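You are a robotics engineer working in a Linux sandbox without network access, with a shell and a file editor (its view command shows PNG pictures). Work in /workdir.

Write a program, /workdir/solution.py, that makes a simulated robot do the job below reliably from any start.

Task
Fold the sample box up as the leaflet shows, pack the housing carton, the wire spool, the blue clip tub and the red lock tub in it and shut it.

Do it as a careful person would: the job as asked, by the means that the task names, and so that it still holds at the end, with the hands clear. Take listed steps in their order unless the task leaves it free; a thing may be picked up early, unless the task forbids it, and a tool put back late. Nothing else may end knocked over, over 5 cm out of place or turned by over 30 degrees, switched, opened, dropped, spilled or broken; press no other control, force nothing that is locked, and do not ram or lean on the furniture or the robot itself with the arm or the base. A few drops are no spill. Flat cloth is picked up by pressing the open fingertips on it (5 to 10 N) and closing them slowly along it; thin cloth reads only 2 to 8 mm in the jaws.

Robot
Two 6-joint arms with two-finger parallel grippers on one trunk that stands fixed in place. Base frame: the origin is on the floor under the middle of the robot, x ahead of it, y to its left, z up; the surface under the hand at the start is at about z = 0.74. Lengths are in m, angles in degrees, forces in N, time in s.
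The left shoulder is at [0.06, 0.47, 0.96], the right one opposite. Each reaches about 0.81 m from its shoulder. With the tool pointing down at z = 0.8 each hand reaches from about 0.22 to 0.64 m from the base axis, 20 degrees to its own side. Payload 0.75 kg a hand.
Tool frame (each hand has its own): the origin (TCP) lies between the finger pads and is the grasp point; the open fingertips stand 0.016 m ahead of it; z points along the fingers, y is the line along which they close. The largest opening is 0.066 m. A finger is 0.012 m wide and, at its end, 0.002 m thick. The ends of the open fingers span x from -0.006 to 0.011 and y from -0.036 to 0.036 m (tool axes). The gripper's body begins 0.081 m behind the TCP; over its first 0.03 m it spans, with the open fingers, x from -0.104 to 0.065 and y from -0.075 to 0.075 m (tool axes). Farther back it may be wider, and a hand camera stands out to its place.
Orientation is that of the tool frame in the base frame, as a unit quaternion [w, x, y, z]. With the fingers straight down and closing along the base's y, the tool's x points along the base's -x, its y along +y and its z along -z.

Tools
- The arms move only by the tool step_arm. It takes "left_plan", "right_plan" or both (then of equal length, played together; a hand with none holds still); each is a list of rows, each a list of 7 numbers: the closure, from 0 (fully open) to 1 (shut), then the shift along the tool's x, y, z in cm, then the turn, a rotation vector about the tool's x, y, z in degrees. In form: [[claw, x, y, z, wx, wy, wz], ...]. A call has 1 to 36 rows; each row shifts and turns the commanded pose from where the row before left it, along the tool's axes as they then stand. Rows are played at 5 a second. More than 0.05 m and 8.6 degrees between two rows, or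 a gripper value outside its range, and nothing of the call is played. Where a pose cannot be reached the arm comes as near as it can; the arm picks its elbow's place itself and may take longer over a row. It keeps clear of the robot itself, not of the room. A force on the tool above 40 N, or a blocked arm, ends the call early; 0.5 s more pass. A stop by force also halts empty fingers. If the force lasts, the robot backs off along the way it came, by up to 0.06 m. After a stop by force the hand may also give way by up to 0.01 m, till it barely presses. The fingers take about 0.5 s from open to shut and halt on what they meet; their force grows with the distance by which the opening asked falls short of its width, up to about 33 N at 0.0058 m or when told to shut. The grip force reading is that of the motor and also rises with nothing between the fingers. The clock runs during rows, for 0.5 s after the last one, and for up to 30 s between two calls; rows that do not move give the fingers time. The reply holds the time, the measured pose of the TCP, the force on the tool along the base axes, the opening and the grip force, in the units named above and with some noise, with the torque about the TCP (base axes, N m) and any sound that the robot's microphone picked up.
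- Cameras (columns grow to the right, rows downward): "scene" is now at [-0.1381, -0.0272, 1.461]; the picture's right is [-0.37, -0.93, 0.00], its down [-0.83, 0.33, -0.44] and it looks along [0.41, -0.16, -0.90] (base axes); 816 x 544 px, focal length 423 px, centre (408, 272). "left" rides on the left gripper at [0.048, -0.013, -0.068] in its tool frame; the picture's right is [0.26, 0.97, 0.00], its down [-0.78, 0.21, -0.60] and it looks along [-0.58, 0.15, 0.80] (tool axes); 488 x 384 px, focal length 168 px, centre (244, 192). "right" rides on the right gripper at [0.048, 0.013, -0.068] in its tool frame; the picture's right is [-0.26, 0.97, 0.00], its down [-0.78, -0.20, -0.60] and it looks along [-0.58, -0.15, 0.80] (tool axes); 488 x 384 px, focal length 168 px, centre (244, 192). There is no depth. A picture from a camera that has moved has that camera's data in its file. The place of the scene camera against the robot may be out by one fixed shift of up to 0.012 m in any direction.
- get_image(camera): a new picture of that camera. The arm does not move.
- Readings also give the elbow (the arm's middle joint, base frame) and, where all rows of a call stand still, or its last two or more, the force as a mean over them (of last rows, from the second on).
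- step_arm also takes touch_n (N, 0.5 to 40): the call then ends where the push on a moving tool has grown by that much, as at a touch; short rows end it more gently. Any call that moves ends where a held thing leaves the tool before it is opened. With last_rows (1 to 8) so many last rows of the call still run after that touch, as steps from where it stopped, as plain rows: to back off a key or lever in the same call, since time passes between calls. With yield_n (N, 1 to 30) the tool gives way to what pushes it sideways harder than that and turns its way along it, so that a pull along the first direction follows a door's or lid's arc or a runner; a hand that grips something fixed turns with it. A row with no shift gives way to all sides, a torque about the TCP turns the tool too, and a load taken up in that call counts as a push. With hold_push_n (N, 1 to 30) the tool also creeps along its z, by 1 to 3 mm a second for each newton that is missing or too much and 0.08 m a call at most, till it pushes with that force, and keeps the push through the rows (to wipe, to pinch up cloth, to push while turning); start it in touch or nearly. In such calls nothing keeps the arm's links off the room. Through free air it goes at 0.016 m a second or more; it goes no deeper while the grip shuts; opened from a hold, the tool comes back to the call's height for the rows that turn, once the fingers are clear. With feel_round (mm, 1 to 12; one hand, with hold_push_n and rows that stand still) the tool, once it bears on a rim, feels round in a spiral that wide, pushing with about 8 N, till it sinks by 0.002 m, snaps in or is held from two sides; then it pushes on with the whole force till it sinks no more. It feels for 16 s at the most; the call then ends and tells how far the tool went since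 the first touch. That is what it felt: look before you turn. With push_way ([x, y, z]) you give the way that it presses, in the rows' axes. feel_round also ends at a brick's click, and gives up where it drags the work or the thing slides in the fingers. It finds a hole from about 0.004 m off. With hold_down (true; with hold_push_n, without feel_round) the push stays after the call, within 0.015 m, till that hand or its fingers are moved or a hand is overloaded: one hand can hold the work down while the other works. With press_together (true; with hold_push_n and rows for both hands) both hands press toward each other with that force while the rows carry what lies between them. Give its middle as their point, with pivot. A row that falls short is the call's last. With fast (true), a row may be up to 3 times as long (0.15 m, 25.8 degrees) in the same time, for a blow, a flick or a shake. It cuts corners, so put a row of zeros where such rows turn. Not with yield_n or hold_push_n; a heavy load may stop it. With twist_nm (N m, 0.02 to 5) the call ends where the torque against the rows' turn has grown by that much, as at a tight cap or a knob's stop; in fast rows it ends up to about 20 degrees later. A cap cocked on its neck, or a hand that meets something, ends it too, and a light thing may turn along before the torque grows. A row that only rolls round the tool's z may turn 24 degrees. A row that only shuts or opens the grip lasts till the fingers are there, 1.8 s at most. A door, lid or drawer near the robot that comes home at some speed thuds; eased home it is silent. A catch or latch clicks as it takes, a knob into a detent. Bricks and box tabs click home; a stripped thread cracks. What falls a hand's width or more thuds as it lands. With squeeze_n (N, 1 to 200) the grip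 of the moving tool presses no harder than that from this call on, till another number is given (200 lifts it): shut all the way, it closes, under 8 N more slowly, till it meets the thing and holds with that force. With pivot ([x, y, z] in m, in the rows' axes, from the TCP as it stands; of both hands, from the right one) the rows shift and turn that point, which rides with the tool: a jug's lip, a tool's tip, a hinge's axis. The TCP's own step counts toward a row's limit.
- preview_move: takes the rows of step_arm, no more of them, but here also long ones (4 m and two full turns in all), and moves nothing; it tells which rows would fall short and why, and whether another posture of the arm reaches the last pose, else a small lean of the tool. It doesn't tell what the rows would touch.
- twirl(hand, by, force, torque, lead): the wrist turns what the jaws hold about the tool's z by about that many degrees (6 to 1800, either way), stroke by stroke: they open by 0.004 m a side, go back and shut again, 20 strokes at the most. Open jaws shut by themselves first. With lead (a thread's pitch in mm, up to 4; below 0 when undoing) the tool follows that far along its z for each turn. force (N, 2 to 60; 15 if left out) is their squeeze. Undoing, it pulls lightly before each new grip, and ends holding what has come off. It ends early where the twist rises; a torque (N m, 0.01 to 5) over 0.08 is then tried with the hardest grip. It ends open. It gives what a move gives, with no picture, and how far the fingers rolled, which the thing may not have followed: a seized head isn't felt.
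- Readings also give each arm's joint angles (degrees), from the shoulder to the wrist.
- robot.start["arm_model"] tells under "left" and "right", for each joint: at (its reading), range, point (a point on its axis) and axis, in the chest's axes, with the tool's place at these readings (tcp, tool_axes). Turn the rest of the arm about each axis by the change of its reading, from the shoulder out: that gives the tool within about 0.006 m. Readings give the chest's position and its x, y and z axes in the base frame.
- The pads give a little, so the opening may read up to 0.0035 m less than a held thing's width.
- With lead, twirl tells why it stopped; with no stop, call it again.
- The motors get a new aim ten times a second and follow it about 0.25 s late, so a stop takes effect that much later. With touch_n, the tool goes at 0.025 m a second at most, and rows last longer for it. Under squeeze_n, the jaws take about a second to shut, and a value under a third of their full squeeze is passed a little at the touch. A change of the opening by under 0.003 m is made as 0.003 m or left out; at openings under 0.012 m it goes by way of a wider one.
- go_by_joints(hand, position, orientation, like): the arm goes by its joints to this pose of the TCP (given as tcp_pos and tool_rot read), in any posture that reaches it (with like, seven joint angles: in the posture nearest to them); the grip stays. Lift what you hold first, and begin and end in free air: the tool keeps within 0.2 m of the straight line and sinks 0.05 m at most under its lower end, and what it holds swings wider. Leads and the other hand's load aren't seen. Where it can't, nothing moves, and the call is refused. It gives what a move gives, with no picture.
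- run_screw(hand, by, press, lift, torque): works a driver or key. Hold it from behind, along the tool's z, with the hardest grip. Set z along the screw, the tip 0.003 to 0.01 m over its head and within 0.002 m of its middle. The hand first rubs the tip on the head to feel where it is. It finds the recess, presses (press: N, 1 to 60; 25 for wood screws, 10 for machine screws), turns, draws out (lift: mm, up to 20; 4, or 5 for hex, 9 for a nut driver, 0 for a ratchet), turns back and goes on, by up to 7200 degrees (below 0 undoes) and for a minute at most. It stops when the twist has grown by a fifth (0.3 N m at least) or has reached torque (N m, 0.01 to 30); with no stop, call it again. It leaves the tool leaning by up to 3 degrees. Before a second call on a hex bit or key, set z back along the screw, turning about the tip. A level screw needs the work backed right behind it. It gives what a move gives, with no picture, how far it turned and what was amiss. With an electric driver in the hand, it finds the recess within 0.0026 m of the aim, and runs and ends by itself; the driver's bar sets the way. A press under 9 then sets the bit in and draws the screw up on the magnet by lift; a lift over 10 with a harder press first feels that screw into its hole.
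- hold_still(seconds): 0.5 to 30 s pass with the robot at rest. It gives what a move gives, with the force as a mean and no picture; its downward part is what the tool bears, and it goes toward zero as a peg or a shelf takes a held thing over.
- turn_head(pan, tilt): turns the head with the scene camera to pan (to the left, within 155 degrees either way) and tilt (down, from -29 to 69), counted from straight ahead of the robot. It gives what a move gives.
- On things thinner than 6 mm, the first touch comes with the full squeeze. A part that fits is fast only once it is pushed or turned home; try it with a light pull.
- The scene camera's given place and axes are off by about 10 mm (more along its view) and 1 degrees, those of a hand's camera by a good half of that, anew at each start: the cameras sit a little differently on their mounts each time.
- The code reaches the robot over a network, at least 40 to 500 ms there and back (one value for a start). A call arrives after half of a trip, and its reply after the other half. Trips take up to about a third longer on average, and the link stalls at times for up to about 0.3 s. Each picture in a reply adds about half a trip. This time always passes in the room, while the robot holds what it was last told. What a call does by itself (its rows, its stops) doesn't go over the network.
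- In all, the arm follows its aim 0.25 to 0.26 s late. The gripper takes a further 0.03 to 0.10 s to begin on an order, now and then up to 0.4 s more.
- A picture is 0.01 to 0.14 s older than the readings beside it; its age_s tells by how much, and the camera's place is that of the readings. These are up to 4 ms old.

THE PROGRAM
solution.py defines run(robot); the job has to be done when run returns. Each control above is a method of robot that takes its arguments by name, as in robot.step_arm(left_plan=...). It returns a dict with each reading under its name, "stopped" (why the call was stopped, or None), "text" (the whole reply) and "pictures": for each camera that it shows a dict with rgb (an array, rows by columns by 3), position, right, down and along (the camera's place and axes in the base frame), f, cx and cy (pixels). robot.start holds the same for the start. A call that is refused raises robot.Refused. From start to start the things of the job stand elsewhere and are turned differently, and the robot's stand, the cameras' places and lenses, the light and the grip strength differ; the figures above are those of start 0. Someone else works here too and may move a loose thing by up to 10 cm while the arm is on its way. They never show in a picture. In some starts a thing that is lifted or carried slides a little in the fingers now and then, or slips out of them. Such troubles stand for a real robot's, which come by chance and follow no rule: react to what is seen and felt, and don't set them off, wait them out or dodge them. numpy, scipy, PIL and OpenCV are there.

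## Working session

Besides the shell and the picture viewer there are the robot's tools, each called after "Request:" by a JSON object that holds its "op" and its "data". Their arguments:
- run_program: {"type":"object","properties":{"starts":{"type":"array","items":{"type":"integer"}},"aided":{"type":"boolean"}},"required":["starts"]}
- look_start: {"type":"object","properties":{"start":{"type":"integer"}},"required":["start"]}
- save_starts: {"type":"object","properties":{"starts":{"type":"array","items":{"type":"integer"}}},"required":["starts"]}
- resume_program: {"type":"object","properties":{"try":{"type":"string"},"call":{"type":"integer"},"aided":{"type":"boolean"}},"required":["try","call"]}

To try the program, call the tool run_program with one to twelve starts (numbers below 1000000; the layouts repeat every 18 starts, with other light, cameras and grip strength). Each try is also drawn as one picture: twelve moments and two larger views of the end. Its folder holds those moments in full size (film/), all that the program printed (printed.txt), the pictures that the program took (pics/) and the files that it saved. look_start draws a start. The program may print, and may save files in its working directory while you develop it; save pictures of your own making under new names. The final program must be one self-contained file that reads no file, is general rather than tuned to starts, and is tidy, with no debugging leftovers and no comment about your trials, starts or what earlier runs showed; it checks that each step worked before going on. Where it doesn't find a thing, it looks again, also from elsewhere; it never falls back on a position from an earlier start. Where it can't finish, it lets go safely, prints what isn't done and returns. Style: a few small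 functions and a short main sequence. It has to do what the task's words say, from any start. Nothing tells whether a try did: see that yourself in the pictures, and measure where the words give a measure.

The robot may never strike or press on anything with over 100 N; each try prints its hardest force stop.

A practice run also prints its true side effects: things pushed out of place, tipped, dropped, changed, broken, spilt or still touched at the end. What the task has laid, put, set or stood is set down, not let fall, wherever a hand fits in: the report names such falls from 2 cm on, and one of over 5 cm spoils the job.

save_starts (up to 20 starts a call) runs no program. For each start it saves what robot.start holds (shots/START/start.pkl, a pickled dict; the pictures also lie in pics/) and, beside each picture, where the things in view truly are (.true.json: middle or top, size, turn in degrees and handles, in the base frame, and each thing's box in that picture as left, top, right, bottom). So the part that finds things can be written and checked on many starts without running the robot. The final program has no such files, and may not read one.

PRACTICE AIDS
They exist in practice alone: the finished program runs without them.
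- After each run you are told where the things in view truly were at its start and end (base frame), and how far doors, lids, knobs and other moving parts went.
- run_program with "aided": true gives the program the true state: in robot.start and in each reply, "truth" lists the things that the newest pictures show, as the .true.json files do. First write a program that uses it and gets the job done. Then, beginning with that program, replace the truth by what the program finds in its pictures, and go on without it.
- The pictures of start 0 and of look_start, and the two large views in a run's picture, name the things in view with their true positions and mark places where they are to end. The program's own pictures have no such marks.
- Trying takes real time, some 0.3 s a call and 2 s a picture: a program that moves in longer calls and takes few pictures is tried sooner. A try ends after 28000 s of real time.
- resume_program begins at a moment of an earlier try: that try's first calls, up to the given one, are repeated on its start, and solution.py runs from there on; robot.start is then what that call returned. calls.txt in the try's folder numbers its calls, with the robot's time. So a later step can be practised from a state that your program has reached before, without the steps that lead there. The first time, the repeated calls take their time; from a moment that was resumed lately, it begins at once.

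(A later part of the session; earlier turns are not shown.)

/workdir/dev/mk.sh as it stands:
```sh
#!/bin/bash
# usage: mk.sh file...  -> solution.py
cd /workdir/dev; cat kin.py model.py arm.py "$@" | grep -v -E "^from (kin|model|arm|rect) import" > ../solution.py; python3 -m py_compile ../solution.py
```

```bash
cd /workdir; ls; ls src dev; wc -l src/*.py; cat src/mk.sh; cat src/a_base.py
```

```text
__pycache__
dev
pics
runs
shots
solution.py
src
start0
v
dev:
a1.py
a2.py
a3.py
a4.py
a5.py
a5b.py
a6.py
a7.py
a8.py
arm.py
common.py
dry.py
e1.py
e2.py
e3.py
e4.py
e5.py
e6.py
e7.py
e8.py
e9.py
fake.py
fits.pkl
g.pkl
kin.py
maps.py
mk.sh
model.py
mont.py
ov.py
rect.py
st.py
t_it.py
t_items.py
t_see.py
t_w.py

src:
a_base.py
b_arm.py
c_box.py
d_see.py
dev.py
e1.py
e10.py
e11.py
e12.py
e13.py
e14.py
e2.py
e3.py
e4.py
e5.py
e6.py
e7.py
e8.py
e9.py
e_look.py
f_fold.py
lib.py
mk.sh
p1.py
t1.py
t2.py
    97 src/a_base.py
   177 src/b_arm.py
   142 src/c_box.py
   196 src/d_see.py
    64 src/dev.py
    11 src/e1.py
    10 src/e10.py
     3 src/e11.py
    40 src/e12.py
     4 src/e13.py
    29 src/e14.py
    25 src/e2.py
    13 src/e3.py
    26 src/e4.py
     8 src/e5.py
     7 src/e6.py
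     8 src/e7.py
     3 src/e8.py
     8 src/e9.py
    96 src/e_look.py
   252 src/f_fold.py
   960 src/lib.py
    36 src/p1.py
    15 src/t1.py
     7 src/t2.py
  2237 total
#!/bin/bash
cd /workdir/src; cat a_base.py b_arm.py c_box.py d_see.py e_look.py f_fold.py > lib.py; (echo "import sys; sys.dont_write_bytecode=True; sys.path.insert(0,'/workdir/src'); from dev import *"; cat "$@") > ../solution.py; python3 -B -c "import dev"
"""Fold the sample box, pack the four parts in it and shut it.

Lengths are in mm, angles in degrees (joints in radians); poses are 4 x 4 matrices.
"""
from collections import namedtuple
from itertools import product

import cv2
import numpy as np
from scipy.optimize import least_squares
from scipy.spatial.transform import Rotation

X, Y, Z = np.eye(3)
TABLE = 740.0
CARD = 3.0
OPEN = 66.0


class Trouble(Exception):
    """A step did not work."""


# ---------------------------------------------------------------- geometry

def sin(angle):
    return np.sin(np.radians(angle))


def cos(angle):
    return np.cos(np.radians(angle))


def unit(v):
    return v / (np.linalg.norm(v, axis=-1, keepdims=True) + 1e-12)


def pose_of(rot, pos):
    pose = np.eye(4)
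    pose[:3, :3], pose[:3, 3] = rot, pos
    return pose


def shift(x=0.0, y=0.0, z=0.0):
    return pose_of(np.eye(3), (x, y, z))


def turn(axis, angle=1.0):
    return pose_of(cv2.Rodrigues(np.radians(angle) * np.asarray(axis, float))[0], 0)


def inv(pose):
    return pose_of(pose[:3, :3].T, -pose[:3, :3].T @ pose[:3, 3])


def apply(pose, points):
    return np.asarray(points) @ pose[:3, :3].T + pose[:3, 3]


def rotvec(pose):
    return Rotation.from_matrix(pose[:3, :3]).as_rotvec(degrees=True)


def blend(a, b, t):
    return pose_of((a @ turn(rotvec(inv(a) @ b), t))[:3, :3], (1 - t) * a[:3, 3] + t * b[:3, 3])


def strides(change, length, angle):
    """How many steps of at most this length and angle a change of pose takes."""
    return max(np.linalg.norm(change[:3, 3]) / length, np.linalg.norm(rotvec(change)) / angle)


def sweep(start, end, step=6.0):
    return np.linspace(start, end, int(abs(end - start) / step) + 2)


def tip(camera=1, finger=0.0):
    """The hand pointing down, closing along x, with a fingertip place at the origin.

    camera: the side (+y or -y) its camera is on; finger: that place's x from the jaws' middle.
    """
    axes = np.c_[camera * Y, camera * X, -Z]
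    return shift(-finger) @ pose_of(axes, 0) @ shift(-3.4, 0, -16)



def camera_pose(picture):
    axes = Rotation.from_matrix(np.c_[picture["right"], picture["down"], picture["along"]])
    return pose_of(axes.as_matrix(), 1e3 * np.array(picture["position"]))


def nudge(twist, pivot=(0, 0, 0)):
    """A small shift and turn (six numbers) about a pivot."""
    return shift(*twist[:3]) @ shift(*pivot) @ turn(twist[3:6]) @ inv(shift(*pivot))


def twist_of(change, pivot=(0, 0, 0)):
    return np.r_[apply(change, pivot) - pivot, rotvec(change)]
```

```bash
cd /workdir; cat src/b_arm.py; cat src/c_box.py
```

```text
# ---------------------------------------------------------------- arms

Step = namedtuple("Step", "pose gap push rows pace on", defaults=(None, None, None, 1, 20.0, 0.0))
JOINTS = [0, 1, 3, 4, 5, 6]
ELBOW_UP = np.radians([50, 25, 75, 0, 70, 0])
STIFFNESS = 1e3 * np.array([55, 265, 227, 12, 37, 12])


class Arm:
    """One arm; its commands allow for joint offsets, sag, friction and the wanted push."""

    def __init__(self, name, start):
        model, chest = start["arm_model"][name], np.array(start["chest position"])
        self.name = name
        self.zero = np.radians(model["at"])[JOINTS]
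        self.limits = np.radians(model["range"])[JOINTS]
        self.points = 1e3 * (np.array(model["point"])[JOINTS] + chest)
        self.axes = unit(np.array(model["axis"])[JOINTS])
        axes = Rotation.from_matrix(np.transpose(model["tool_axes"])).as_matrix()
        self.home = pose_of(axes, 1e3 * (model["tcp"] + chest))
        self.shoulder = self.points[0]
        self.offset = np.zeros(6)
        self.read(start)
        self.given_mount = self.mount = inv(self.reading) @ camera_pose(start["pictures"][name])
        self.gap = self.opening
        self.settle(self.reading, self.joints)

    def read(self, reply):
        w, x, y, z = reply[self.name + "_tool_rot"]
        rot = Rotation.from_quat([x, y, z, w]).as_matrix()
        self.reading = pose_of(rot, 1e3 * np.array(reply[self.name + "_tcp_pos"]))
        self.joints = self.refine(np.radians(reply[self.name + "_joint angles"])[JOINTS],
                                  self.reading)
        self.opening = 1e3 * reply[self.name + "_opening"]
        self.grip = reply[self.name + "_grasp_force"]

    def settle(self, command, joints):
        self.command, self.wanted, self.heading = command, joints, np.zeros(6)
        self.aim, self.wrench = self.forward(joints + self.offset)[0], np.zeros(6)

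    def forward(self, joints):
        """The tool's pose and Jacobian at these joint angles."""
        pose, points, axes = np.eye(4), [], []
        for point, axis, angle in zip(self.points, self.axes, np.degrees(joints - self.zero)):
            points.append(apply(pose, point))
            axes.append(pose[:3, :3] @ axis)
            rot = turn(axis, angle)[:3, :3]
            pose = pose @ pose_of(rot, point - rot @ point)
        pose = pose @ self.home
        return pose, np.c_[np.cross(axes, pose[:3, 3] - points), axes].T

    def refine(self, joints, pose, damping=1e-4):
        """One Newton step of the joints towards this pose."""
        weights = np.repeat([1e-3, 1], 3)
        now, jac = self.forward(joints)
        error = weights * np.r_[pose[:3, 3] - now[:3, 3], np.radians(rotvec(pose @ inv(now)))]
        jac = weights[:, None] * jac
        change = np.linalg.solve(jac.T @ jac + damping * np.eye(6), jac.T @ error)
        return joints + change / max(1, np.abs(change).max() / 0.3)

    def inverse(self, pose, near=None):
        """Joint readings at which the tool truly has this pose."""
        joints = (ELBOW_UP if near is None else near) + self.offset
        for _ in range(60):
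            joints, before = self.refine(joints, pose, 1e-6), joints
            if np.abs(joints - before).max() < 1e-4:
                break
        miss = np.linalg.norm(self.forward(joints)[0][:3, 3] - pose[:3, 3])
        joints = joints - self.offset
        if near is None:
            joints = (joints + np.pi) % (2 * np.pi) - np.pi
        if miss > 0.1 or (joints < self.limits[:, 0]).any() or (joints > self.limits[:, 1]).any():
            raise Trouble(f"the {self.name} hand cannot reach {pose[:3, 3].round()}")
        return joints

    def margin(self, path):
        """How far (degrees) the joints stay from their limits along a path of poses."""
        joints, least = None, np.inf
        try:
            for pose in path:
                joints = self.inverse(pose, joints)
                least = min(least, np.abs(joints[:, None] - self.limits).min())
        except Trouble:
            return -1.0
        return np.degrees(least)

    def easiest(self, paths):
        return max(paths, key=lambda key: self.margin(paths[key]))

    @property
    def pose(self):
        return self.forward(self.joints + self.offset)[0]

    def command_for(self, joints, heading, wrench):
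        jac = self.forward(joints)[1]
        lever = -jac[2] / 1e3
        sag = np.array([0, 2.7, 0.9, 2.6, 1.8, 0]) * lever
        friction = np.array([0.18, 0.25 + 1.7 * abs(lever[1]), 0.48, 0.18, 0.28, 0.24])
        lead = np.radians(friction * heading - sag) + jac.T @ wrench / STIFFNESS
        return self.forward(joints + lead)[0]

    def row(self, pose, gap, wrench):
        joints = self.inverse(pose, self.wanted)
        self.heading = np.clip(self.heading + np.degrees(joints - self.wanted) / 0.06, -1, 1)
        command = self.command_for(joints, self.heading, wrench)
        change = inv(self.command) @ command
        change = blend(np.eye(4), change, 1 / max(1, strides(change, 48, 8.4)))
        self.command, self.wanted = self.command @ change, joints
        closure = 1.0 if gap < 10 else max(0.0, 1 - gap / OPEN)
        return [float(v) for v in (closure, *change[:3, 3] / 10, *rotvec(change))]

    def rows(self, steps):
        rows = []
        for step in steps:
            pose = self.aim if step.pose is None else step.pose
            gap = self.gap if step.gap is None else step.gap
            wrench = self.wrench
            if step.push is not None:
                force = -step.push * Z if np.isscalar(step.push) else np.array(step.push)
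                wrench = np.r_[force, np.cross(pose[:3, :3] @ (3.4, step.on, 16), force)]
            count = int(np.ceil(max(step.rows, strides(inv(self.aim) @ pose, step.pace, 6.01))))
            for t in np.arange(1, count + 1) / count:
                rows.append(self.row(blend(self.aim, pose, t), self.gap + t * (gap - self.gap),
                                     self.wrench + t * (wrench - self.wrench)))
            self.aim, self.gap, self.wrench = pose, gap, wrench
        return rows


class Body:
    """Both arms and the link to the robot."""

    def __init__(self, robot, start):
        self.robot = robot
        self.left, self.right = Arm("left", start), Arm("right", start)

    def take(self, reply):
        self.reply = reply
        self.left.read(reply)
        self.right.read(reply)

    def jump(self, arm, pose):
        """Go through free air by the joints; this also pins down the commanded pose."""
        joints = arm.inverse(pose)
        command = arm.command_for(joints, np.zeros(6), np.zeros(6))
        x, y, z, w = Rotation.from_matrix(command[:3, :3]).as_quat().tolist()
        self.take(self.robot.go_by_joints(
            hand=arm.name, position=(command[:3, 3] / 1e3).tolist(), orientation=[w, x, y, z],
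            like=np.degrees(np.insert(joints, 2, 0)).tolist()))
        arm.settle(command, joints)

    def move(self, arm, *steps, **options):
        self.move_both({arm: steps}, **options)

    def move_both(self, plans, **options):
        plans = {arm: arm.rows(steps) for arm, steps in plans.items()}
        count = max(map(len, plans.values()))
        for rows in plans.values():
            rows += [rows[-1][:1] + [0.0] * 6] * (count - len(rows))
        for i in range(0, count, 36):
            part = {arm.name + "_plan": rows[i:i + 36] for arm, rows in plans.items()}
            self.take(self.robot.step_arm(**part, **options))
            if self.reply["stopped"] or "out of reach" in self.reply["text"]:
                for arm in plans:
                    arm.settle(arm.command_for(arm.joints, np.zeros(6), np.zeros(6)), arm.joints)
                    arm.gap = arm.opening
                raise Trouble(self.reply["stopped"] or "a hand fell short")

    def stroke(self, arm, step):
        """A step in which the card may slide out from between the fingers."""
        for _ in range(3):
            try:
                return self.move(arm, step)
            except Trouble as trouble:
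                if "left the tool" not in str(trouble):
                    raise


# ---------------------------------------------------------------- the box

def both_sides(half):
    return half + [(x, -y) for x, y in reversed(half)]


def mirrored(outline):
    return [(x, -y) for x, y in reversed(outline)]


def ear(length):
    return [(0, 2.9), (length, 2.9), (length, 35.2), (length - 20.4, 45.3), (0, 45.3)]


WING = [(0, 4.4), (16.2, 12.6), (28.7, 28.4), (39.3, 49.1), (39.3, 131.4), (0, 146.7)]
# Each panel: parent, hinge place and heading in the parent, outline. A panel's x runs away
# from its hinge and its z is the normal of its inner face. The base's y points to the front wall.
PANELS = {
    "base": (None, (0, 0), 0, both_sides([(-86.5, -81.5), (86.5, -81.5)])),
    "far side": ("base", (86.5, 0), 0, both_sides([(0, -78), (47.2, -78)])),
    "near side": ("base", (-86.5, 0), 180, both_sides([(0, -78), (47.2, -78)])),
    "far front ear": ("far side", (0, 78), 90, mirrored(ear(60))),
    "far back ear": ("far side", (0, -78), -90, ear(55.2)),
    "near front ear": ("near side", (0, -78), -90, ear(60)),
    "near back ear": ("near side", (0, 78), 90, mirrored(ear(55.2))),
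    "front": ("base", (0, 81.5), 90, both_sides([(0, -87.9), (47, -87.9)])),
    "top": ("front", (47, 0), 0, both_sides([(0, -87.9), (6.8, -87.9)])),
    "inner": ("top", (6.8, 0), 0, both_sides([(0, -82.8), (44.8, -82.8)])),
    "back": ("base", (0, -81.5), -90, both_sides([(0, -86.6), (47.1, -86.6)])),
    "lid": ("back", (47.1, 0), 0, both_sides([(0, -82), (152.9, -82)])),
    "flap": ("lid", (152.9, 0), 0, both_sides([(0, -77.8), (39.2, -65.8)])),
    "far wing": ("lid", (0, 82), 90, mirrored(WING)),
    "near wing": ("lid", (0, -82), -90, WING),
}
HINGES = list(PANELS)[1:]
SLOT = [(29.6, 72.6), (29.6, 76.4), (65.3, 76.4), (65.3, 72.6)]
CUTS = {
    "base": [SLOT, [(-x, y) for x, y in reversed(SLOT)]],
    "inner": [both_sides([(0, -82.8), (44.8, -82.8), (44.8, -64.3), (47.8, -64.3),
                          (47.8, -30.7), (44.8, -30.7)])],
}
Edges = namedtuple("Edges", "points outward along motion free")


def lying(x, y, yaw):
    return shift(x, y, TABLE + CARD / 2) @ turn(Z, yaw)


class Box:
    """Where the blank lies and how far each crease is folded."""

    def __init__(self, pose, angles=None):
        self.pose, self.angles = pose, dict.fromkeys(HINGES, 0.0) | (angles or {})

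    def bent(self, **angles):
        return Box(self.pose, self.angles | angles)

    def frame(self, name, angle=None):
        parent, place, heading, _ = PANELS[name]
        if parent is None:
            return self.pose
        angle = self.angles[name] if angle is None else angle
        return self.frame(parent) @ shift(*place) @ turn(Z, heading) @ turn(Y, -angle)


    def frames(self):
        return np.array([self.frame(name) for name in PANELS])

    def nudged(self, change, pivot):
        angles = {name: self.angles[name] + step for name, step in zip(HINGES, change[6:])}
        return Box(nudge(change, pivot) @ self.pose, angles)

    def covers(self, eye, points):
        """For each panel and point: whether the panel lies between the eye and the point."""
        covered = []
        for frame, (*_, outline) in zip(self.frames(), PANELS.values()):
            start, ends = apply(inv(frame), eye), apply(inv(frame), points)
            share = (start[2] - np.sign(start[2]) * CARD / 2) / (start[2] - ends[:, 2] + 1e-9)
            hits = start + share[:, None] * (ends - start)
            ahead = (1 - share) * np.linalg.norm(ends - start, axis=1)
            covered.append((share > 0) & (ahead > 1) & inside(outline, hits))
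        return np.array(covered)

    def edges(self, eye):
        """The cut edges that can be seen from the eye, and the creases that form the outline."""
        points, outward, owner, crease = BORDERS
        frames = self.frames()
        rot, origin = frames[owner, :3, :3], frames[owner, :3, 3]
        points = np.einsum("nij,nj->ni", rot, points) + origin
        outward = np.einsum("nij,nj->ni", rot, outward)
        normal, ray = rot[:, :, 2], unit(points - eye)
        along, facing = np.cross(normal, outward), (ray * normal).sum(1, keepdims=True)
        aside = unit(np.cross(ray, along)) * np.sign(-facing)
        points = points + CARD / 2 * np.where(crease, aside, -np.sign(facing) * normal)
        free = ~self.covers(eye, eye + 9 * (points + CARD * aside - eye)).any(0)
        seen = ~self.covers(eye, points).any(0) & np.where(crease[:, 0], free, np.abs(facing[:, 0]) > 0.1)
        motion = np.cross(points[:, None] - frames[1:, :3, 3], frames[1:, :3, 1])
        motion *= np.radians(1) * CARRIED[owner][:, :, None]
        return Edges(*(v[seen] for v in (points, aside, along, motion, free)))


def inside(outline, points):
    corners = np.array(outline, float)
    sides, rays = np.roll(corners, -1, 0) - corners, points[:, None, :2] - corners
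    return (sides[:, 0] * rays[..., 1] > sides[:, 1] * rays[..., 0]).all(1)


def lineage(name):
    return [name] + lineage(PANELS[name][0]) if name else []


def dots(line, spacing):
    """Points along a line of corners, and the line's direction at each."""
    line = np.array(line, float)
    points, along = [], []
    for a, b in zip(line, line[1:]):
        count = max(1, int(np.linalg.norm(b - a) / spacing))
        points += list(np.linspace(a, b, count + 2)[1:-1])
        along += [unit(b - a)] * count
    return np.array(points), np.array(along)


def borders():
    """Points round the panels: place, outward direction, panel number, and whether on a crease."""
    flat, found = Box(np.eye(4)).frames(), []
    outlines = [outline for *_, outline in PANELS.values()]
    for number, name in enumerate(PANELS):
        for line in CUTS.get(name, [outlines[number]]):
            points, along = dots([(x, y, 0) for x, y in line + line[:1]], 4)
            outward = np.cross(along, Z)
            beyond = apply(flat[number], points + outward / 2)
            joined = np.any([inside(outline, apply(inv(frame), beyond)) for frame, outline
                             in zip(flat, outlines)], 0) & (name != "base")
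            keep = ~joined | (points[:, 0] == 0)
            found.append([v[keep] for v in (points, outward, np.full(len(keep), number),
                                            joined[:, None])])
    return [np.concatenate(part) for part in zip(*found)]


BORDERS = borders()
CARRIED = np.array([[hinge in lineage(name) for hinge in HINGES] for name in PANELS])
```

```bash
cd /workdir; cat src/d_see.py; cat src/e_look.py
```

```text
# ---------------------------------------------------------------- seeing

Fit = namedtuple("Fit", "model cover support")
Shot = namedtuple("Shot", "arm joints seen pivot weight stay")


def sample(image, pixels):
    return cv2.remap(image, *np.moveaxis(pixels, -1, 0).astype("f4"), cv2.INTER_LINEAR,
                     borderMode=cv2.BORDER_REPLICATE)


class Picture:
    """A picture, its camera's pose, and maps of where it shows card and robot."""

    def __init__(self, data, pose, gains=1.0):
        self.pose, self.focal = pose, data["f"]
        self.centre = np.array([data["cx"], data["cy"]]) - 0.5
        self.rgb = cv2.GaussianBlur((data["rgb"] * gains).astype("f4"), (0, 0), 0.6)
        smooth = cv2.GaussianBlur(self.rgb, (0, 0), 1)
        red, green, blue = smooth.transpose(2, 0, 1)
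        total = smooth.sum(2) + 15
        warm, ruddy = (red - blue) / total, (red - green) / total
        card = (warm > 0.09) & (warm < 0.32) & (ruddy > 0.03) & (ruddy < 0.15) & (total > 110)
        black = ((smooth.max(2) < 62) & (red - blue < 20)).astype("u1")
        patch = np.ones((7, 7), "u1")
        self.robot = cv2.dilate(cv2.morphologyEx(black, cv2.MORPH_OPEN, patch), patch).astype("f4")
        self.card = card.astype("f4")
        self.tan = np.maximum(self.rgb[..., 0] - self.rgb[..., 2], 0) + 0.15 * self.rgb[..., 1]

    def project(self, points):
        local = apply(inv(self.pose), points)
        return self.focal * local[..., :2] / np.maximum(local[..., 2:], 1e-3) + self.centre

    def shows(self, pixels):
        return ((pixels > 2) & (pixels < 2 * self.centre - 2)).all(-1)

    def card_edge(self, lines):
        """How sharply card ends at each place along lines of pixels."""
        tan = sample(self.tan, lines)
        drop = tan[:, 4:-8] - tan[:, 8:-4]
        good = (sample(self.card, lines[:, :-12]) > 0.5) & (drop > 0.15 * (tan[:, 4:-8] + 10))
        return drop, good & (sample(self.robot, lines[:, 6:-6]) < 0.1)

    def finger_edge(self, lines):
        light = sample(self.rgb.max(2), lines)
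        rise = light[:, 8:-4] - light[:, 4:-8]
        return rise, (light[:, :-12].clip(62) == 62) & (rise > 15)

    def match(self, edges, detector, reach):
        """For the edge points in view: the way across each, and how far off the edge is seen."""
        pixels = self.project(edges.points)
        view = self.shows(pixels)
        if detector == self.card_edge and view.any():
            view[view] = sample(self.robot, pixels[view, None])[:, 0] < 0.1
        edges, pixels = Edges(*(v[view] for v in edges)), pixels[view]
        if not view.any():
            return edges, pixels, np.zeros(0)
        along = self.project(edges.points + 0.1 * edges.along) - pixels
        across = unit(np.c_[along[:, 1], -along[:, 0]])
        out = self.project(edges.points + 0.1 * edges.outward) - pixels
        across *= np.sign((across * out).sum(1))[:, None]
        steps = np.arange(-reach - 3, reach + 3.1, 0.5)
        lines = pixels[:, None] + steps[:, None] * across[:, None]
        strength, good = detector(lines)
        steps = steps[6:-6]
        score = strength * (good & self.shows(lines[:, 6:-6])) * np.exp(-0.75 * (steps / reach) ** 2)
        rows, peak = np.arange(len(pixels)), score.argmax(1)
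        best = peak.clip(1, len(steps) - 2)
        a, b, c = (strength[rows, best + k] for k in (-1, 0, 1))
        offset = steps[best] + 0.5 * np.clip(0.5 * (a - c) / np.minimum(a - 2 * b + c, -1e-6), -1, 1)
        offset += 0.4 * (detector == self.card_edge)
        return edges, across, np.where((peak == best) & (score[rows, peak] > 0), offset, np.nan)

    def fit(self, model, spread, pivot, detector, reaches=(16, 10, 6, 4, 3, 2)):
        """Shift, turn and bend a model, within its spread, till its edges lie on those seen."""
        eye, prior = self.pose[:3, 3], np.diag(np.maximum(spread, 1e-3) ** -2.0)
        total = np.zeros(len(spread))
        for reach in reaches:
            edges, across, offset = self.match(model.edges(eye), detector, reach)
            found, offset = np.isfinite(offset), np.nan_to_num(offset)
            local = apply(inv(self.pose), edges.points)
            slope = np.c_[across, -(across * local[:, :2]).sum(1) / local[:, 2]]
            slope = (slope * self.focal / local[:, 2:]) @ self.pose[:3, :3].T
            jac = np.c_[slope, np.radians(np.cross(edges.points - pivot, slope)),
                        np.einsum("nki,ni->nk", edges.motion, slope)]
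            change = np.zeros(len(spread))
            for scale in np.maximum(0.5, 0.5 * reach * 0.8 ** np.arange(8)):
                error = offset - jac @ change
                weight = found / (1 + (error / scale) ** 2) ** 2 / max(scale, 1.5) ** 2
                information = jac.T @ (jac * weight[:, None]) + prior
                change = np.linalg.solve(information, jac.T @ (weight * offset) - prior @ total)
            model, total = model.nudged(change, pivot), total + change
        near = (found & (np.abs(offset - jac @ change) < 1))[edges.free]
        return Fit(model, np.linalg.inv(information), near.sum() / (len(near) + 8))

    def top_view(self, image, height, cell):
        """An image's values on a level grid over the table; rows run along x, columns along y."""
        x, y = np.mgrid[AREA[0]:AREA[1]:cell, AREA[2]:AREA[3]:cell]
        pixels = self.project(np.dstack([x, y, np.full(x.shape, height)]))
        return sample(image, pixels), self.shows(pixels)


AREA = (100, 800, -800, 600)


def colour_gains(data):
    """Gains that make the table a middle grey in this camera."""
    picture = Picture(data, camera_pose(data))
    pixels = picture.project(np.mgrid[280:500:5, -600:450:5, TABLE:TABLE + 1].reshape(3, -1).T)
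    colours = sample(picture.rgb, pixels[None, picture.shows(pixels)])[0]
    light = np.percentile(colours.sum(1), 80)
    colours = colours[colours.sum(1) > 0.35 * light]
    colours = colours[np.argsort(colours[:, 0] / (colours[:, 2] + 1))]
    grey = colours[len(colours) // 16:len(colours) // 4].mean(0)
    return grey.mean() / grey * 370 / light


class Fingers:
    """The outline of the open fingertips, as the hand's camera sees it."""

    OUTLINE = [(15.8, 41, -14), (8.6, 32.9, 15.8), (-1.8, 33.1, 16), (-7.5, 33.1, -14)]

    def __init__(self, pose):
        self.pose = pose

    def nudged(self, change, pivot):
        return Fingers(nudge(change, pivot) @ self.pose)

    def edges(self, eye):
        points, along = (np.r_[v, v * (1, -1, 1)] for v in dots(self.OUTLINE, 2))
        middle = np.c_[np.full(len(points), 4), 35 * np.sign(points[:, 1]), np.zeros(len(points))]
        rot = self.pose[:3, :3]
        return Edges(apply(self.pose, points), unit(points - middle) @ rot.T, along @ rot.T,
                     np.zeros((len(points), 0, 3)), np.ones(len(points), bool))


def find_blank(picture, near=None, cell=4, half=90):
    """The rough pose of the flat blank, anywhere or near a given one."""
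    shown, view = picture.top_view((2 * picture.card - 1) * (1 - picture.robot), TABLE + CARD, cell)
    shown, best = np.pad(shown * view, half), (0, None)
    x, y = np.mgrid[AREA[0]:AREA[1]:cell, AREA[2]:AREA[3]:cell]
    allowed = True if near is None else np.hypot(x - near[0, 3], y - near[1, 3]) < 70
    for yaw in np.arange(-180, 180, 3) if near is None else rotvec(near)[2] + np.arange(-12, 13, 2):
        stamp = np.zeros((2 * half + 1, 2 * half + 1), "f4")
        for frame, (*_, outline) in zip(Box(turn(Z, yaw)).frames(), PANELS.values()):
            corners = apply(frame, [(u, v, 0) for u, v in outline])[:, 1::-1] / cell + half
            cv2.fillConvexPoly(stamp, corners.round().astype("i4"), 1)
        score = allowed * cv2.matchTemplate(shown, stamp, cv2.TM_CCORR) / stamp.sum()
        if score.max() > best[0]:
            best = score.max(), lying(x.flat[score.argmax()], y.flat[score.argmax()], yaw)
    if best[0] < (0.5 if near is None else 0.1):
        raise Trouble("the flat box is not to be seen")
    return best[1]


def calibrate(arms, shots, stays, fingers):
    """Find the joint offsets and camera mounts that explain the shots of the lying box.

    stays: the box's rough pose for each time that it lay still; returns the true ones.
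    """
    spread = np.r_[[2, 2, 2, 3, 3, 6, 6, 6, 6, 0.7, 0.7, 0.7] * 2, [15, 15, 3] * len(stays)]

    def unpack(x):
        offsets = {arm: np.radians(x[12 * i:12 * i + 6]) for i, arm in enumerate(arms)}
        mounts = {arm: arm.given_mount @ nudge(x[12 * i + 6:12 * i + 12])
                  for i, arm in enumerate(arms)}
        boxes = [stay @ shift(dx, dy) @ turn(Z, yaw)
                 for stay, (dx, dy, yaw) in zip(stays, x[24:].reshape(-1, 3))]
        return offsets, mounts, boxes

    def errors(x):
        offsets, mounts, boxes = unpack(x)
        parts = [x / spread]
        for shot in shots + fingers:
            eye = mounts[shot.arm]
            if shot.stay is not None:
                tool = shot.arm.forward(shot.joints + offsets[shot.arm])[0]
                eye = inv(boxes[shot.stay]) @ tool @ eye
            parts.append(shot.weight @ twist_of(inv(shot.seen) @ eye, shot.pivot))
        return np.concatenate(parts)

    offsets, mounts, boxes = unpack(least_squares(errors, 0 * spread, loss="soft_l1", f_scale=3).x)
    for arm in arms:
        arm.offset, arm.mount = offsets[arm], mounts[arm]
        arm.aim = arm.forward(arm.wanted + arm.offset)[0]
    return boxes


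def shot_of(arm, joints, picture, fit, pivot, slack, stay):
    """What a fit tells about the camera's pose against the model, in the camera's axes."""
    rot = np.kron(np.eye(2), picture.pose[:3, :3])
    cover = rot.T @ fit.cover[:6, :6] @ rot + np.diag(np.repeat(slack, 3) ** 2)
    return Shot(arm, joints, inv(fit.model.pose) @ picture.pose, apply(inv(picture.pose), pivot),
                np.linalg.inv(np.linalg.cholesky(cover)), stay)


# ---------------------------------------------------------------- looking about

# Views for calibration: target on the blank, lean away from and across the arm, roll, distance.
VIEWS = [(0, 30, 15, 0, 0, 170), (-60, 60, 25, 20, 100, 120), (50, 70, 5, -25, -110, 120),
         (-50, -90, 0, -20, 40, 110), (40, 110, 35, 0, -50, 100), (30, -70, 10, 15, 150, 110)]


def pointing(way, camera):
    """Tool axes with the fingers along one direction and the camera towards another."""
    way = unit(np.asarray(way, float))
    side = unit(np.cross(way, camera))
    return pose_of(np.c_[np.cross(side, way), side, way], 0)


class Looker(Body):
    def __init__(self, robot, start):
        super().__init__(robot, start)
        self.shots, self.stays, self.fingers, self.brightest = [], [], {}, {}
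        self.gains = {name: colour_gains(data) for name, data in start["pictures"].items()}

    def park(self, arm):
        side = np.sign(arm.shoulder[1])
        self.jump(arm, shift(230, 420 * side, 1060) @ pointing(-Z, -X))

    def picture(self, arm):
        data = self.robot.get_image(camera=arm.name)["pictures"][arm.name]
        arm.joints = arm.refine(arm.joints, camera_pose(data) @ inv(arm.given_mount))
        return Picture(data, arm.pose @ arm.mount, self.gains[arm.name])

    def overview(self):
        data = self.robot.get_image(camera="scene")["pictures"]["scene"]
        return Picture(data, camera_pose(data), self.gains["scene"])

    def view(self, arm, target, away, across, roll, distance):
        """A pose from which the hand's camera sees the target, as far as the arm reaches."""
        out = unit((target - arm.shoulder) * (1, 1, 0))
        way = unit(out * sin(away) + np.cross(Z, out) * sin(across) - Z * cos(away))
        place = target - way * distance
        beyond = np.linalg.norm((place - 150 * way - arm.shoulder)[:2]) - 520
        if beyond > 0:
            place = place - beyond * out + Z * min(beyond / 3, 60)
            way = unit(way + 0.6 * min(beyond / 150, 1) * out)
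        return shift(*place) @ pointing(way, -out) @ turn(Z, roll)

    def survey(self, arm, views):
        """Look at the lying box from several postures and calibrate the arms by it."""
        for x, y, *view in views:
            try:
                self.jump(arm, self.view(arm, apply(self.box.pose, (x, y, 0)), *view))
            except (Trouble, self.robot.Refused):
                continue
            picture, pivot = self.picture(arm), arm.pose[:3, 3]
            known = sum(shot.arm is arm for shot in self.shots) > 2
            spread = np.r_[np.repeat([4, 1.5] if known else [12, 4], 3),
                           [0.2 + 3 * (self.box.angles[name] > 5) for name in HINGES]]
            guesses = [self.box] if known else [self.box, Box(find_blank(picture, self.box.pose))]
            fit = max((picture.fit(guess, spread, pivot, picture.card_edge, (24, 16, 10, 6, 4, 3, 2))
                       for guess in guesses), key=lambda fit: fit.support)
            self.note_fit(arm, picture, fit)
            self.brightest[arm] = np.maximum(self.brightest.get(arm, 0), picture.rgb)
            if fit.support > 0.4:
                self.shots.append(shot_of(arm, arm.joints, picture, fit, pivot, (0.5, 0.17),
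                                          len(self.stays) - 1))
                self.adjust()
        picture.rgb, picture.pose = self.brightest[arm], arm.mount
        fit = picture.fit(Fingers(np.eye(4)), np.repeat([4, 0.7], 3), np.zeros(3),
                          picture.finger_edge)
        self.note_fit(arm, picture, fit)
        self.fingers[arm] = shot_of(arm, None, picture, fit, np.zeros(3), (0.2, 0.1), None)
        self.adjust()

    def adjust(self):
        self.stays = calibrate([self.left, self.right], self.shots, self.stays,
                               list(self.fingers.values()))
        self.box = Box(self.stays[-1], self.box.angles)

    def note_fit(self, *a):
        pass

    def see(self, arm, slid=6, **guesses):
        """Update the lying box from a picture; guesses: likely angles of creases just worked."""
        picture, pose = self.picture(arm), self.box.pose
        box = Box(lying(*pose[:2, 3], rotvec(pose)[2]), self.box.angles)
        spread = np.r_[slid, slid, 1, 0.4, 0.4, slid / 3,
                       [8 if name in guesses else 2 if box.angles[name] > 3 else 0.2
                        for name in HINGES]]
        fits = [picture.fit(box.bent(**dict(zip(guesses, angles))), spread, arm.pose[:3, 3],
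                            picture.card_edge, (4 * slid, 16, 10, 6, 4, 3, 2))
                for angles in product(*guesses.values())]
        fit = max(fits, key=lambda fit: fit.support)
        self.note_fit(arm, picture, fit)
        if fit.support < 0.3:
            raise Trouble("the box is not where it should be")
        self.box = fit.model
```

```bash
cd /workdir; cat src/f_fold.py
```

```text
# ---------------------------------------------------------------- folding

def pinching(panel, reach, along=0.0, camera=1, slant=0.0):
    """The hand taking a panel by its faces, its fingertips `reach` from the hinge."""
    return panel @ shift(reach, along) @ turn(Z, slant) @ turn(Y, 90) @ tip(camera)


def length_of(name):
    return max(x for x, _ in PANELS[name][3])


def sprung(angle):
    """Where a crease comes to rest after a fold to this angle."""
    return max(0.0, 0.56 * (angle - 9))


CAMERA = 1


class Folder(Looker):
    def flip(self, arm, name, along, camera):
        """Pin the crease with one finger, squeeze the panel's edge with the other, roll it up."""
        rest = self.box.angles[name]
        press, squeeze, rolls = (17, 12, (8, 17, 30)) if rest < 8 else (11, 8, (22, 45))
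        gap = min(OPEN, length_of(name) + 9)

        def hand(x, z, lean, gap):
            crease = self.box.frame(name, 0) @ shift(x, along, z + CARD / 2)
            return crease @ turn(Y, -lean) @ tip(camera, -gap / 2)

        self.move(arm, Step(hand(-2.5, 0, -3.2, gap), gap, pace=9),
                  Step(push=press + 3, on=-camera * gap / 5, rows=2))
        self.move(arm, Step(gap=0), Step(rows=2), squeeze_n=squeeze)
        x = apply(inv(self.box.frame(name, 0)) @ arm.pose, (0, -camera * arm.opening / 2, 16))[0]
        for lean in rolls:
            self.move(arm, Step(hand(x, 0, lean, arm.opening), push=press,
                                on=-0.45 * camera * arm.opening, rows=3))
            if arm.opening < length_of(name) * cos(rest) - 9:
                break
        arm.gap = gap = arm.opening
        self.move(arm, Step(push=4, rows=2),
                  Step(hand(x, 4, lean, gap + 6), gap + 6, push=0, rows=2),
                  Step(hand(x, 8, lean, gap + 16), gap + 16, rows=2),
                  Step(hand(x, 50, 0, gap + 16)), squeeze_n=200)
        self.see(arm, **{name: (rest, sprung(rest + lean + 3))})

    def take_wall(self, arm, name, along, camera, slant=0):
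        """Close the jaws on a slightly raised panel, which stands it up; returns the grip's reach."""
        angle, length = self.box.angles[name], length_of(name)
        lean = np.clip(43 - angle, 0, 15)
        edge = self.box.frame(name) @ shift(length, along) @ turn(Y, angle + lean)
        depth = min((length * sin(angle) - 1 - 5 * abs(sin(slant))) / cos(lean),
                    (length - 10) * sin(angle + lean))
        gap = depth * cos(angle + lean) / sin(angle + lean) + 16
        around = edge @ shift(6, 0, -depth) @ turn(X, -slant) @ tip(camera, gap / 2)
        reach = length - 1 - depth
        self.move(arm, Step(around @ shift(z=-35), gap), Step(around, pace=8),
                  Step(pinching(self.box.frame(name, 90 - lean), reach, along, camera, slant), 8,
                       rows=7),
                  Step(gap=0, rows=3))
        return apply(inv(self.box.pose) @ arm.pose, (3.4, 0, 16))[2] / cos(lean)

    def raise_panel(self, arm, name, along, camera, slant=0):
        over = self.box.frame(name, 0) @ shift(25, along, 45) @ tip(camera)
        self.jump(arm, shift(z=25) @ over)
        self.move(arm, Step(over, OPEN))
        self.see(arm)
        for _ in range(7):
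            if self.box.angles[name] > 26:
                return self.take_wall(arm, name, along, camera, slant)
            self.flip(arm, name, along, camera)
        raise Trouble(f"the {name} would not come up")

    def overfold(self, arm, name, along, camera, reach):
        """Roll a pinched wall over, press it nearly flat so that it keeps its fold, and stand it up."""
        crease = self.box.frame(name, 0)

        def held(angle, **options):
            return Step(pinching(self.box.frame(name, angle), reach, along, camera), **options)

        def pressed(angle, lean, gap, force):
            place = apply(inv(crease) @ self.box.frame(name, angle), (reach, along, -CARD / 2))
            return Step(crease @ shift(*place) @ turn(Y, -lean) @ tip(camera, gap / 2), gap, force,
                        on=camera * gap / 2, rows=3)

        self.move(arm, *[held(a, push=3) for a in sweep(75, 130)])
        self.move(arm, pressed(142, 27, 20, 8))
        self.move(arm, pressed(165, 6, 32, 13), Step(rows=25))
        self.move(arm, pressed(142, 20, 24, 7), pressed(120, 12, 20, 2), held(97, gap=12, push=0, rows=3),
                  Step(gap=0, rows=3))
        self.box = self.box.bent(**{name: 95})

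    def fold_side(self, name, along, camera):
        self.overfold(self.right, name, along, camera, self.raise_panel(self.right, name, along, camera))

    def carry(self, arm, goal):
        self.move(arm, Step(goal @ inv(self.box.pose) @ shift(z=2) @ arm.aim, pace=12))
        self.box = Box(goal, self.box.angles)

    def pin(self, arm, y, lean=0, force=12):
        """Hold the blank down with the fingertips, the hand leaning to its own side."""
        side = np.sign(arm.shoulder[1])
        down = shift(0, y, CARD / 2) @ turn(X, -lean * side) @ tip(-side)
        self.jump(arm, shift(z=110) @ self.box.pose @ down)
        self.move(arm, Step(shift(z=80) @ self.box.pose @ down, 60))
        self.see(arm)
        self.move(arm, Step(self.box.pose @ down, 0, pace=12), Step(push=force, rows=2))

    def unpin(self, arm):
        self.move(arm, Step(push=0), Step(shift(z=100) @ arm.aim))

    def grasp(self, arm, grip):
        """Pinch a standing panel; grip gives the hand's pose for the box as last seen."""
        self.jump(arm, grip() @ shift(z=-75))
        self.move(arm, Step(grip() @ shift(z=-60), 40))
        self.see(arm)
        self.move(arm, Step(grip() @ shift(z=-30)), Step(grip(), pace=10), Step(gap=0, rows=4))

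    def release(self, arm, gap=24):
        self.move(arm, Step(gap=gap, push=0, rows=3), Step(arm.aim @ shift(z=-60)),
                  Step(gap=60, rows=2))

    def fold_ear(self, arm, name):
        """Pinch an ear from above and roll it well past its place."""
        side, up = PANELS[name][0], np.sign(PANELS[name][3][0][1])

        def held(angle, camera):
            return pinching(self.box.bent(**{side: 87}).frame(name, angle), 33, 24 * up, camera, 90 * up)

        start = self.box.angles[name]
        camera = arm.easiest({c: [held(a, c) for a in (start, 80, 146)] for c in (1, -1)})
        self.grasp(arm, lambda: held(start, camera))
        self.move(arm, *[Step(held(a, camera)) for a in sweep(start, 146)], Step(rows=25),
                  *[Step(held(a, camera)) for a in sweep(146, 84)])
        self.release(arm)
        self.see(arm, **{name: (0, 45, 80)})

    def hold_side(self, arm, name, along=0):
        def held(camera):
            return pinching(self.box.frame(name, 88), 24, along, camera)

        camera = arm.easiest({c: [held(c)] for c in (1, -1)})
        self.grasp(arm, lambda: held(camera))

    def under_front(self, x, z, lean, gap, along=0):
        """The left hand leaning outward, its inner fingertip placed from the front crease."""
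        crease = self.box.frame("front", 0)
        return crease @ shift(x, along, z) @ turn(Y, lean) @ tip(CAMERA, -gap / 2)

    def pushing(self, front, top, inner, lean, gap, force, along=0):
        wall = self.box.bent(front=front, top=top, inner=inner).frame("inner")
        x, _, z = apply(inv(self.box.frame("front", 0)) @ wall, (26, 0, -3))
        return Step(self.under_front(x, z, lean, gap, along), gap, force * wall[:3, 2], pace=7)

    def lift_front(self):
        """Lift the blank by a side, get a finger under the front wall and bend it up."""
        left, right = self.left, self.right
        self.jump(left, self.under_front(130, 90, 42, 0, 35))
        self.hold_side(right, "near side", 30)
        grip = right.aim
        self.move_both({right: [Step(shift(z=60) @ grip, pace=8)],
                        left: [Step(self.under_front(125, 10, 42, 0, 35), 0, pace=10)]})
        self.move(left, Step(self.under_front(72, 9, 42, 0, 35), pace=8))
        self.move_both({right: [Step(grip, rows=8), Step(push=10, rows=2)],
                        left: [Step(rows=3), self.pushing(20, 4, 4, 42, 0, 1, 35)._replace(rows=6)]})
        self.move(left, *[self.pushing(a, 5, 4, 42, 0, a / 30, 35) for a in (32, 45, 60)],
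                  Step(rows=5), Step(self.under_front(105, 35, 42, 0, 35), push=0, pace=12),
                  Step(self.under_front(135, 60, 42, 0)))
        self.release(right)
        self.see(right, front=(0, 30))

    def fold_front(self):
        """Raise the front wall and roll the inner wall over the ears."""
        left, right = self.left, self.right
        self.pin(right, -36, 22, 15)
        self.move(left, Step(self.under_front(115, 20, 40, 0), pace=12), self.pushing(22, 1, 1, 40, 0, 0),
                  *[self.pushing(a, 5, 4, 40, 0, a / 30) for a in (35, 50, 65)])
        self.move(left, self.pushing(80, 6, 5, 40, 30, 3), self.pushing(90, 12, 8, 40, 38, 3),
                  self.pushing(90, 30, 12, 40, 38, 4))
        for way in [(86, 52, 13, 38, 46, 4), (79, 75, 15, 34, 50, 5), (79, 88, 24, 28, 50, 5),
                    (81, 90, 42, 18, 46, 5), (86, 90, 62, 0, 34, 4)]:
            self.move(left, self.pushing(*way))
        self.picture(left)
        self.move(left, Step(self.under_front(-8.3, 24, 0, 9.8), 12, (0, 0, 0), rows=5), Step(gap=0, rows=4))
        self.move(left, Step(push=-4 * self.box.pose[:3, 1] - 4 * Z, rows=3), Step(rows=3))
        self.release(left, 30)
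        self.see(left, front=(60, 90), top=(90,), inner=(90,))

    def hold_front(self):
        self.grasp(self.left, lambda: self.under_front(-3.4, 20, 0, 0))

    def raise_back(self):
        """Tip the tray forward so that the flap can be pinched, and pull the back wall up by it."""
        left, right = self.left, self.right
        level, grip = self.box, left.aim
        edge = level.pose @ shift(0, 83, -CARD / 2)

        def tipped(angle):
            return edge @ turn(X, -angle) @ inv(edge)

        def flap(tilt, back, lid, camera):
            box = Box(tipped(tilt) @ level.pose, level.angles).bent(back=back, lid=lid)
            return pinching(box.frame("flap"), 16, 0, camera)

        camera = right.easiest({c: [flap(35, -6, -3, c), flap(0, 45, 0, c), flap(0, 88, 14, c)] for c in (1, -1)})
        self.move(left, *[Step(tipped(a) @ grip) for a in sweep(0, 35, 4)])
        self.jump(right, flap(35, -6, -3, camera) @ shift(z=-70))
        self.picture(right)
        self.move(right, Step(flap(35, -6, -3, camera) @ shift(z=-30), OPEN),
                  Step(flap(35, -6, -3, camera), pace=10), Step(gap=0, rows=4))
        way = np.linspace((35, -6, -3), (0, 50, 4), 14)
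        self.move_both({left: [Step(tipped(a) @ grip) for a, *_ in way] + [Step(push=12, rows=2)],
                        right: [Step(flap(*angles, camera), pace=40) for angles in way]})
        self.move(right, *[Step(flap(0, *angles, camera)) for angles in np.linspace((50, 4), (88, 14), 12)],
                  Step(rows=10))
        self.move(right, *[Step(flap(0, *angles, camera)) for angles in np.linspace((88, 14), (42, 8), 12)])
        self.release(right, 50)
        self.see(right, back=(30, 45), lid=(8,))

    def fold_wing(self, name):
        """Pinch a wing from its front end and roll it over."""
        arm, up = self.right, np.sign(PANELS[name][3][0][1])

        def held(angle, camera, back=None):
            panel = self.box.bent(back=back or self.box.angles["back"]).frame(name, angle)
            return pinching(panel, 31, 121 * up, camera, 74 * up)

        start = self.box.angles[name]
        camera = arm.easiest({c: [held(start, c), held(70, c, 45), held(157, c, 45), held(90, c)] for c in (1, -1)})
        self.grasp(arm, lambda: held(start, camera))
        self.move(arm, *[Step(held(a, camera, 45)) for a in sweep(start, 157)], Step(rows=25))
        self.move(arm, *[Step(held(a, camera, 45)) for a in sweep(157, 95)], Step(held(90, camera)))
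        self.release(arm, 30)
        self.see(arm, **{name: (0, 45, 90)})

    def fold_flap(self):
        """Pinch the flap, lay the lid back on the table and roll the flap over."""
        arm = self.right
        start = [self.box.angles[name] for name in ("back", "lid", "flap")]

        def held(back, lid, flap, camera):
            return pinching(self.box.bent(back=back, lid=lid).frame("flap", flap), 16, 0, camera)

        camera = arm.easiest({c: [held(*start, c), held(3, 0, 80, c), held(3, 0, 125, c)] for c in (1, -1)})
        self.grasp(arm, lambda: held(*[self.box.angles[name] for name in ("back", "lid", "flap")], camera))
        self.move(arm, *[Step(held(*angles, camera)) for angles in np.linspace(start, (3, 0, 80), 14)])
        self.move(arm, *[Step(held(2, 0, a, camera), push=3) for a in sweep(80, 125)], Step(rows=25))
        self.move(arm, *[Step(held(*angles, camera), push=0) for angles in np.linspace((3, 0, 125), (28, 4, 72), 12)])
        self.release(arm, 40)
        self.see(arm, back=(15, 35), flap=(0, 45, 80))
```

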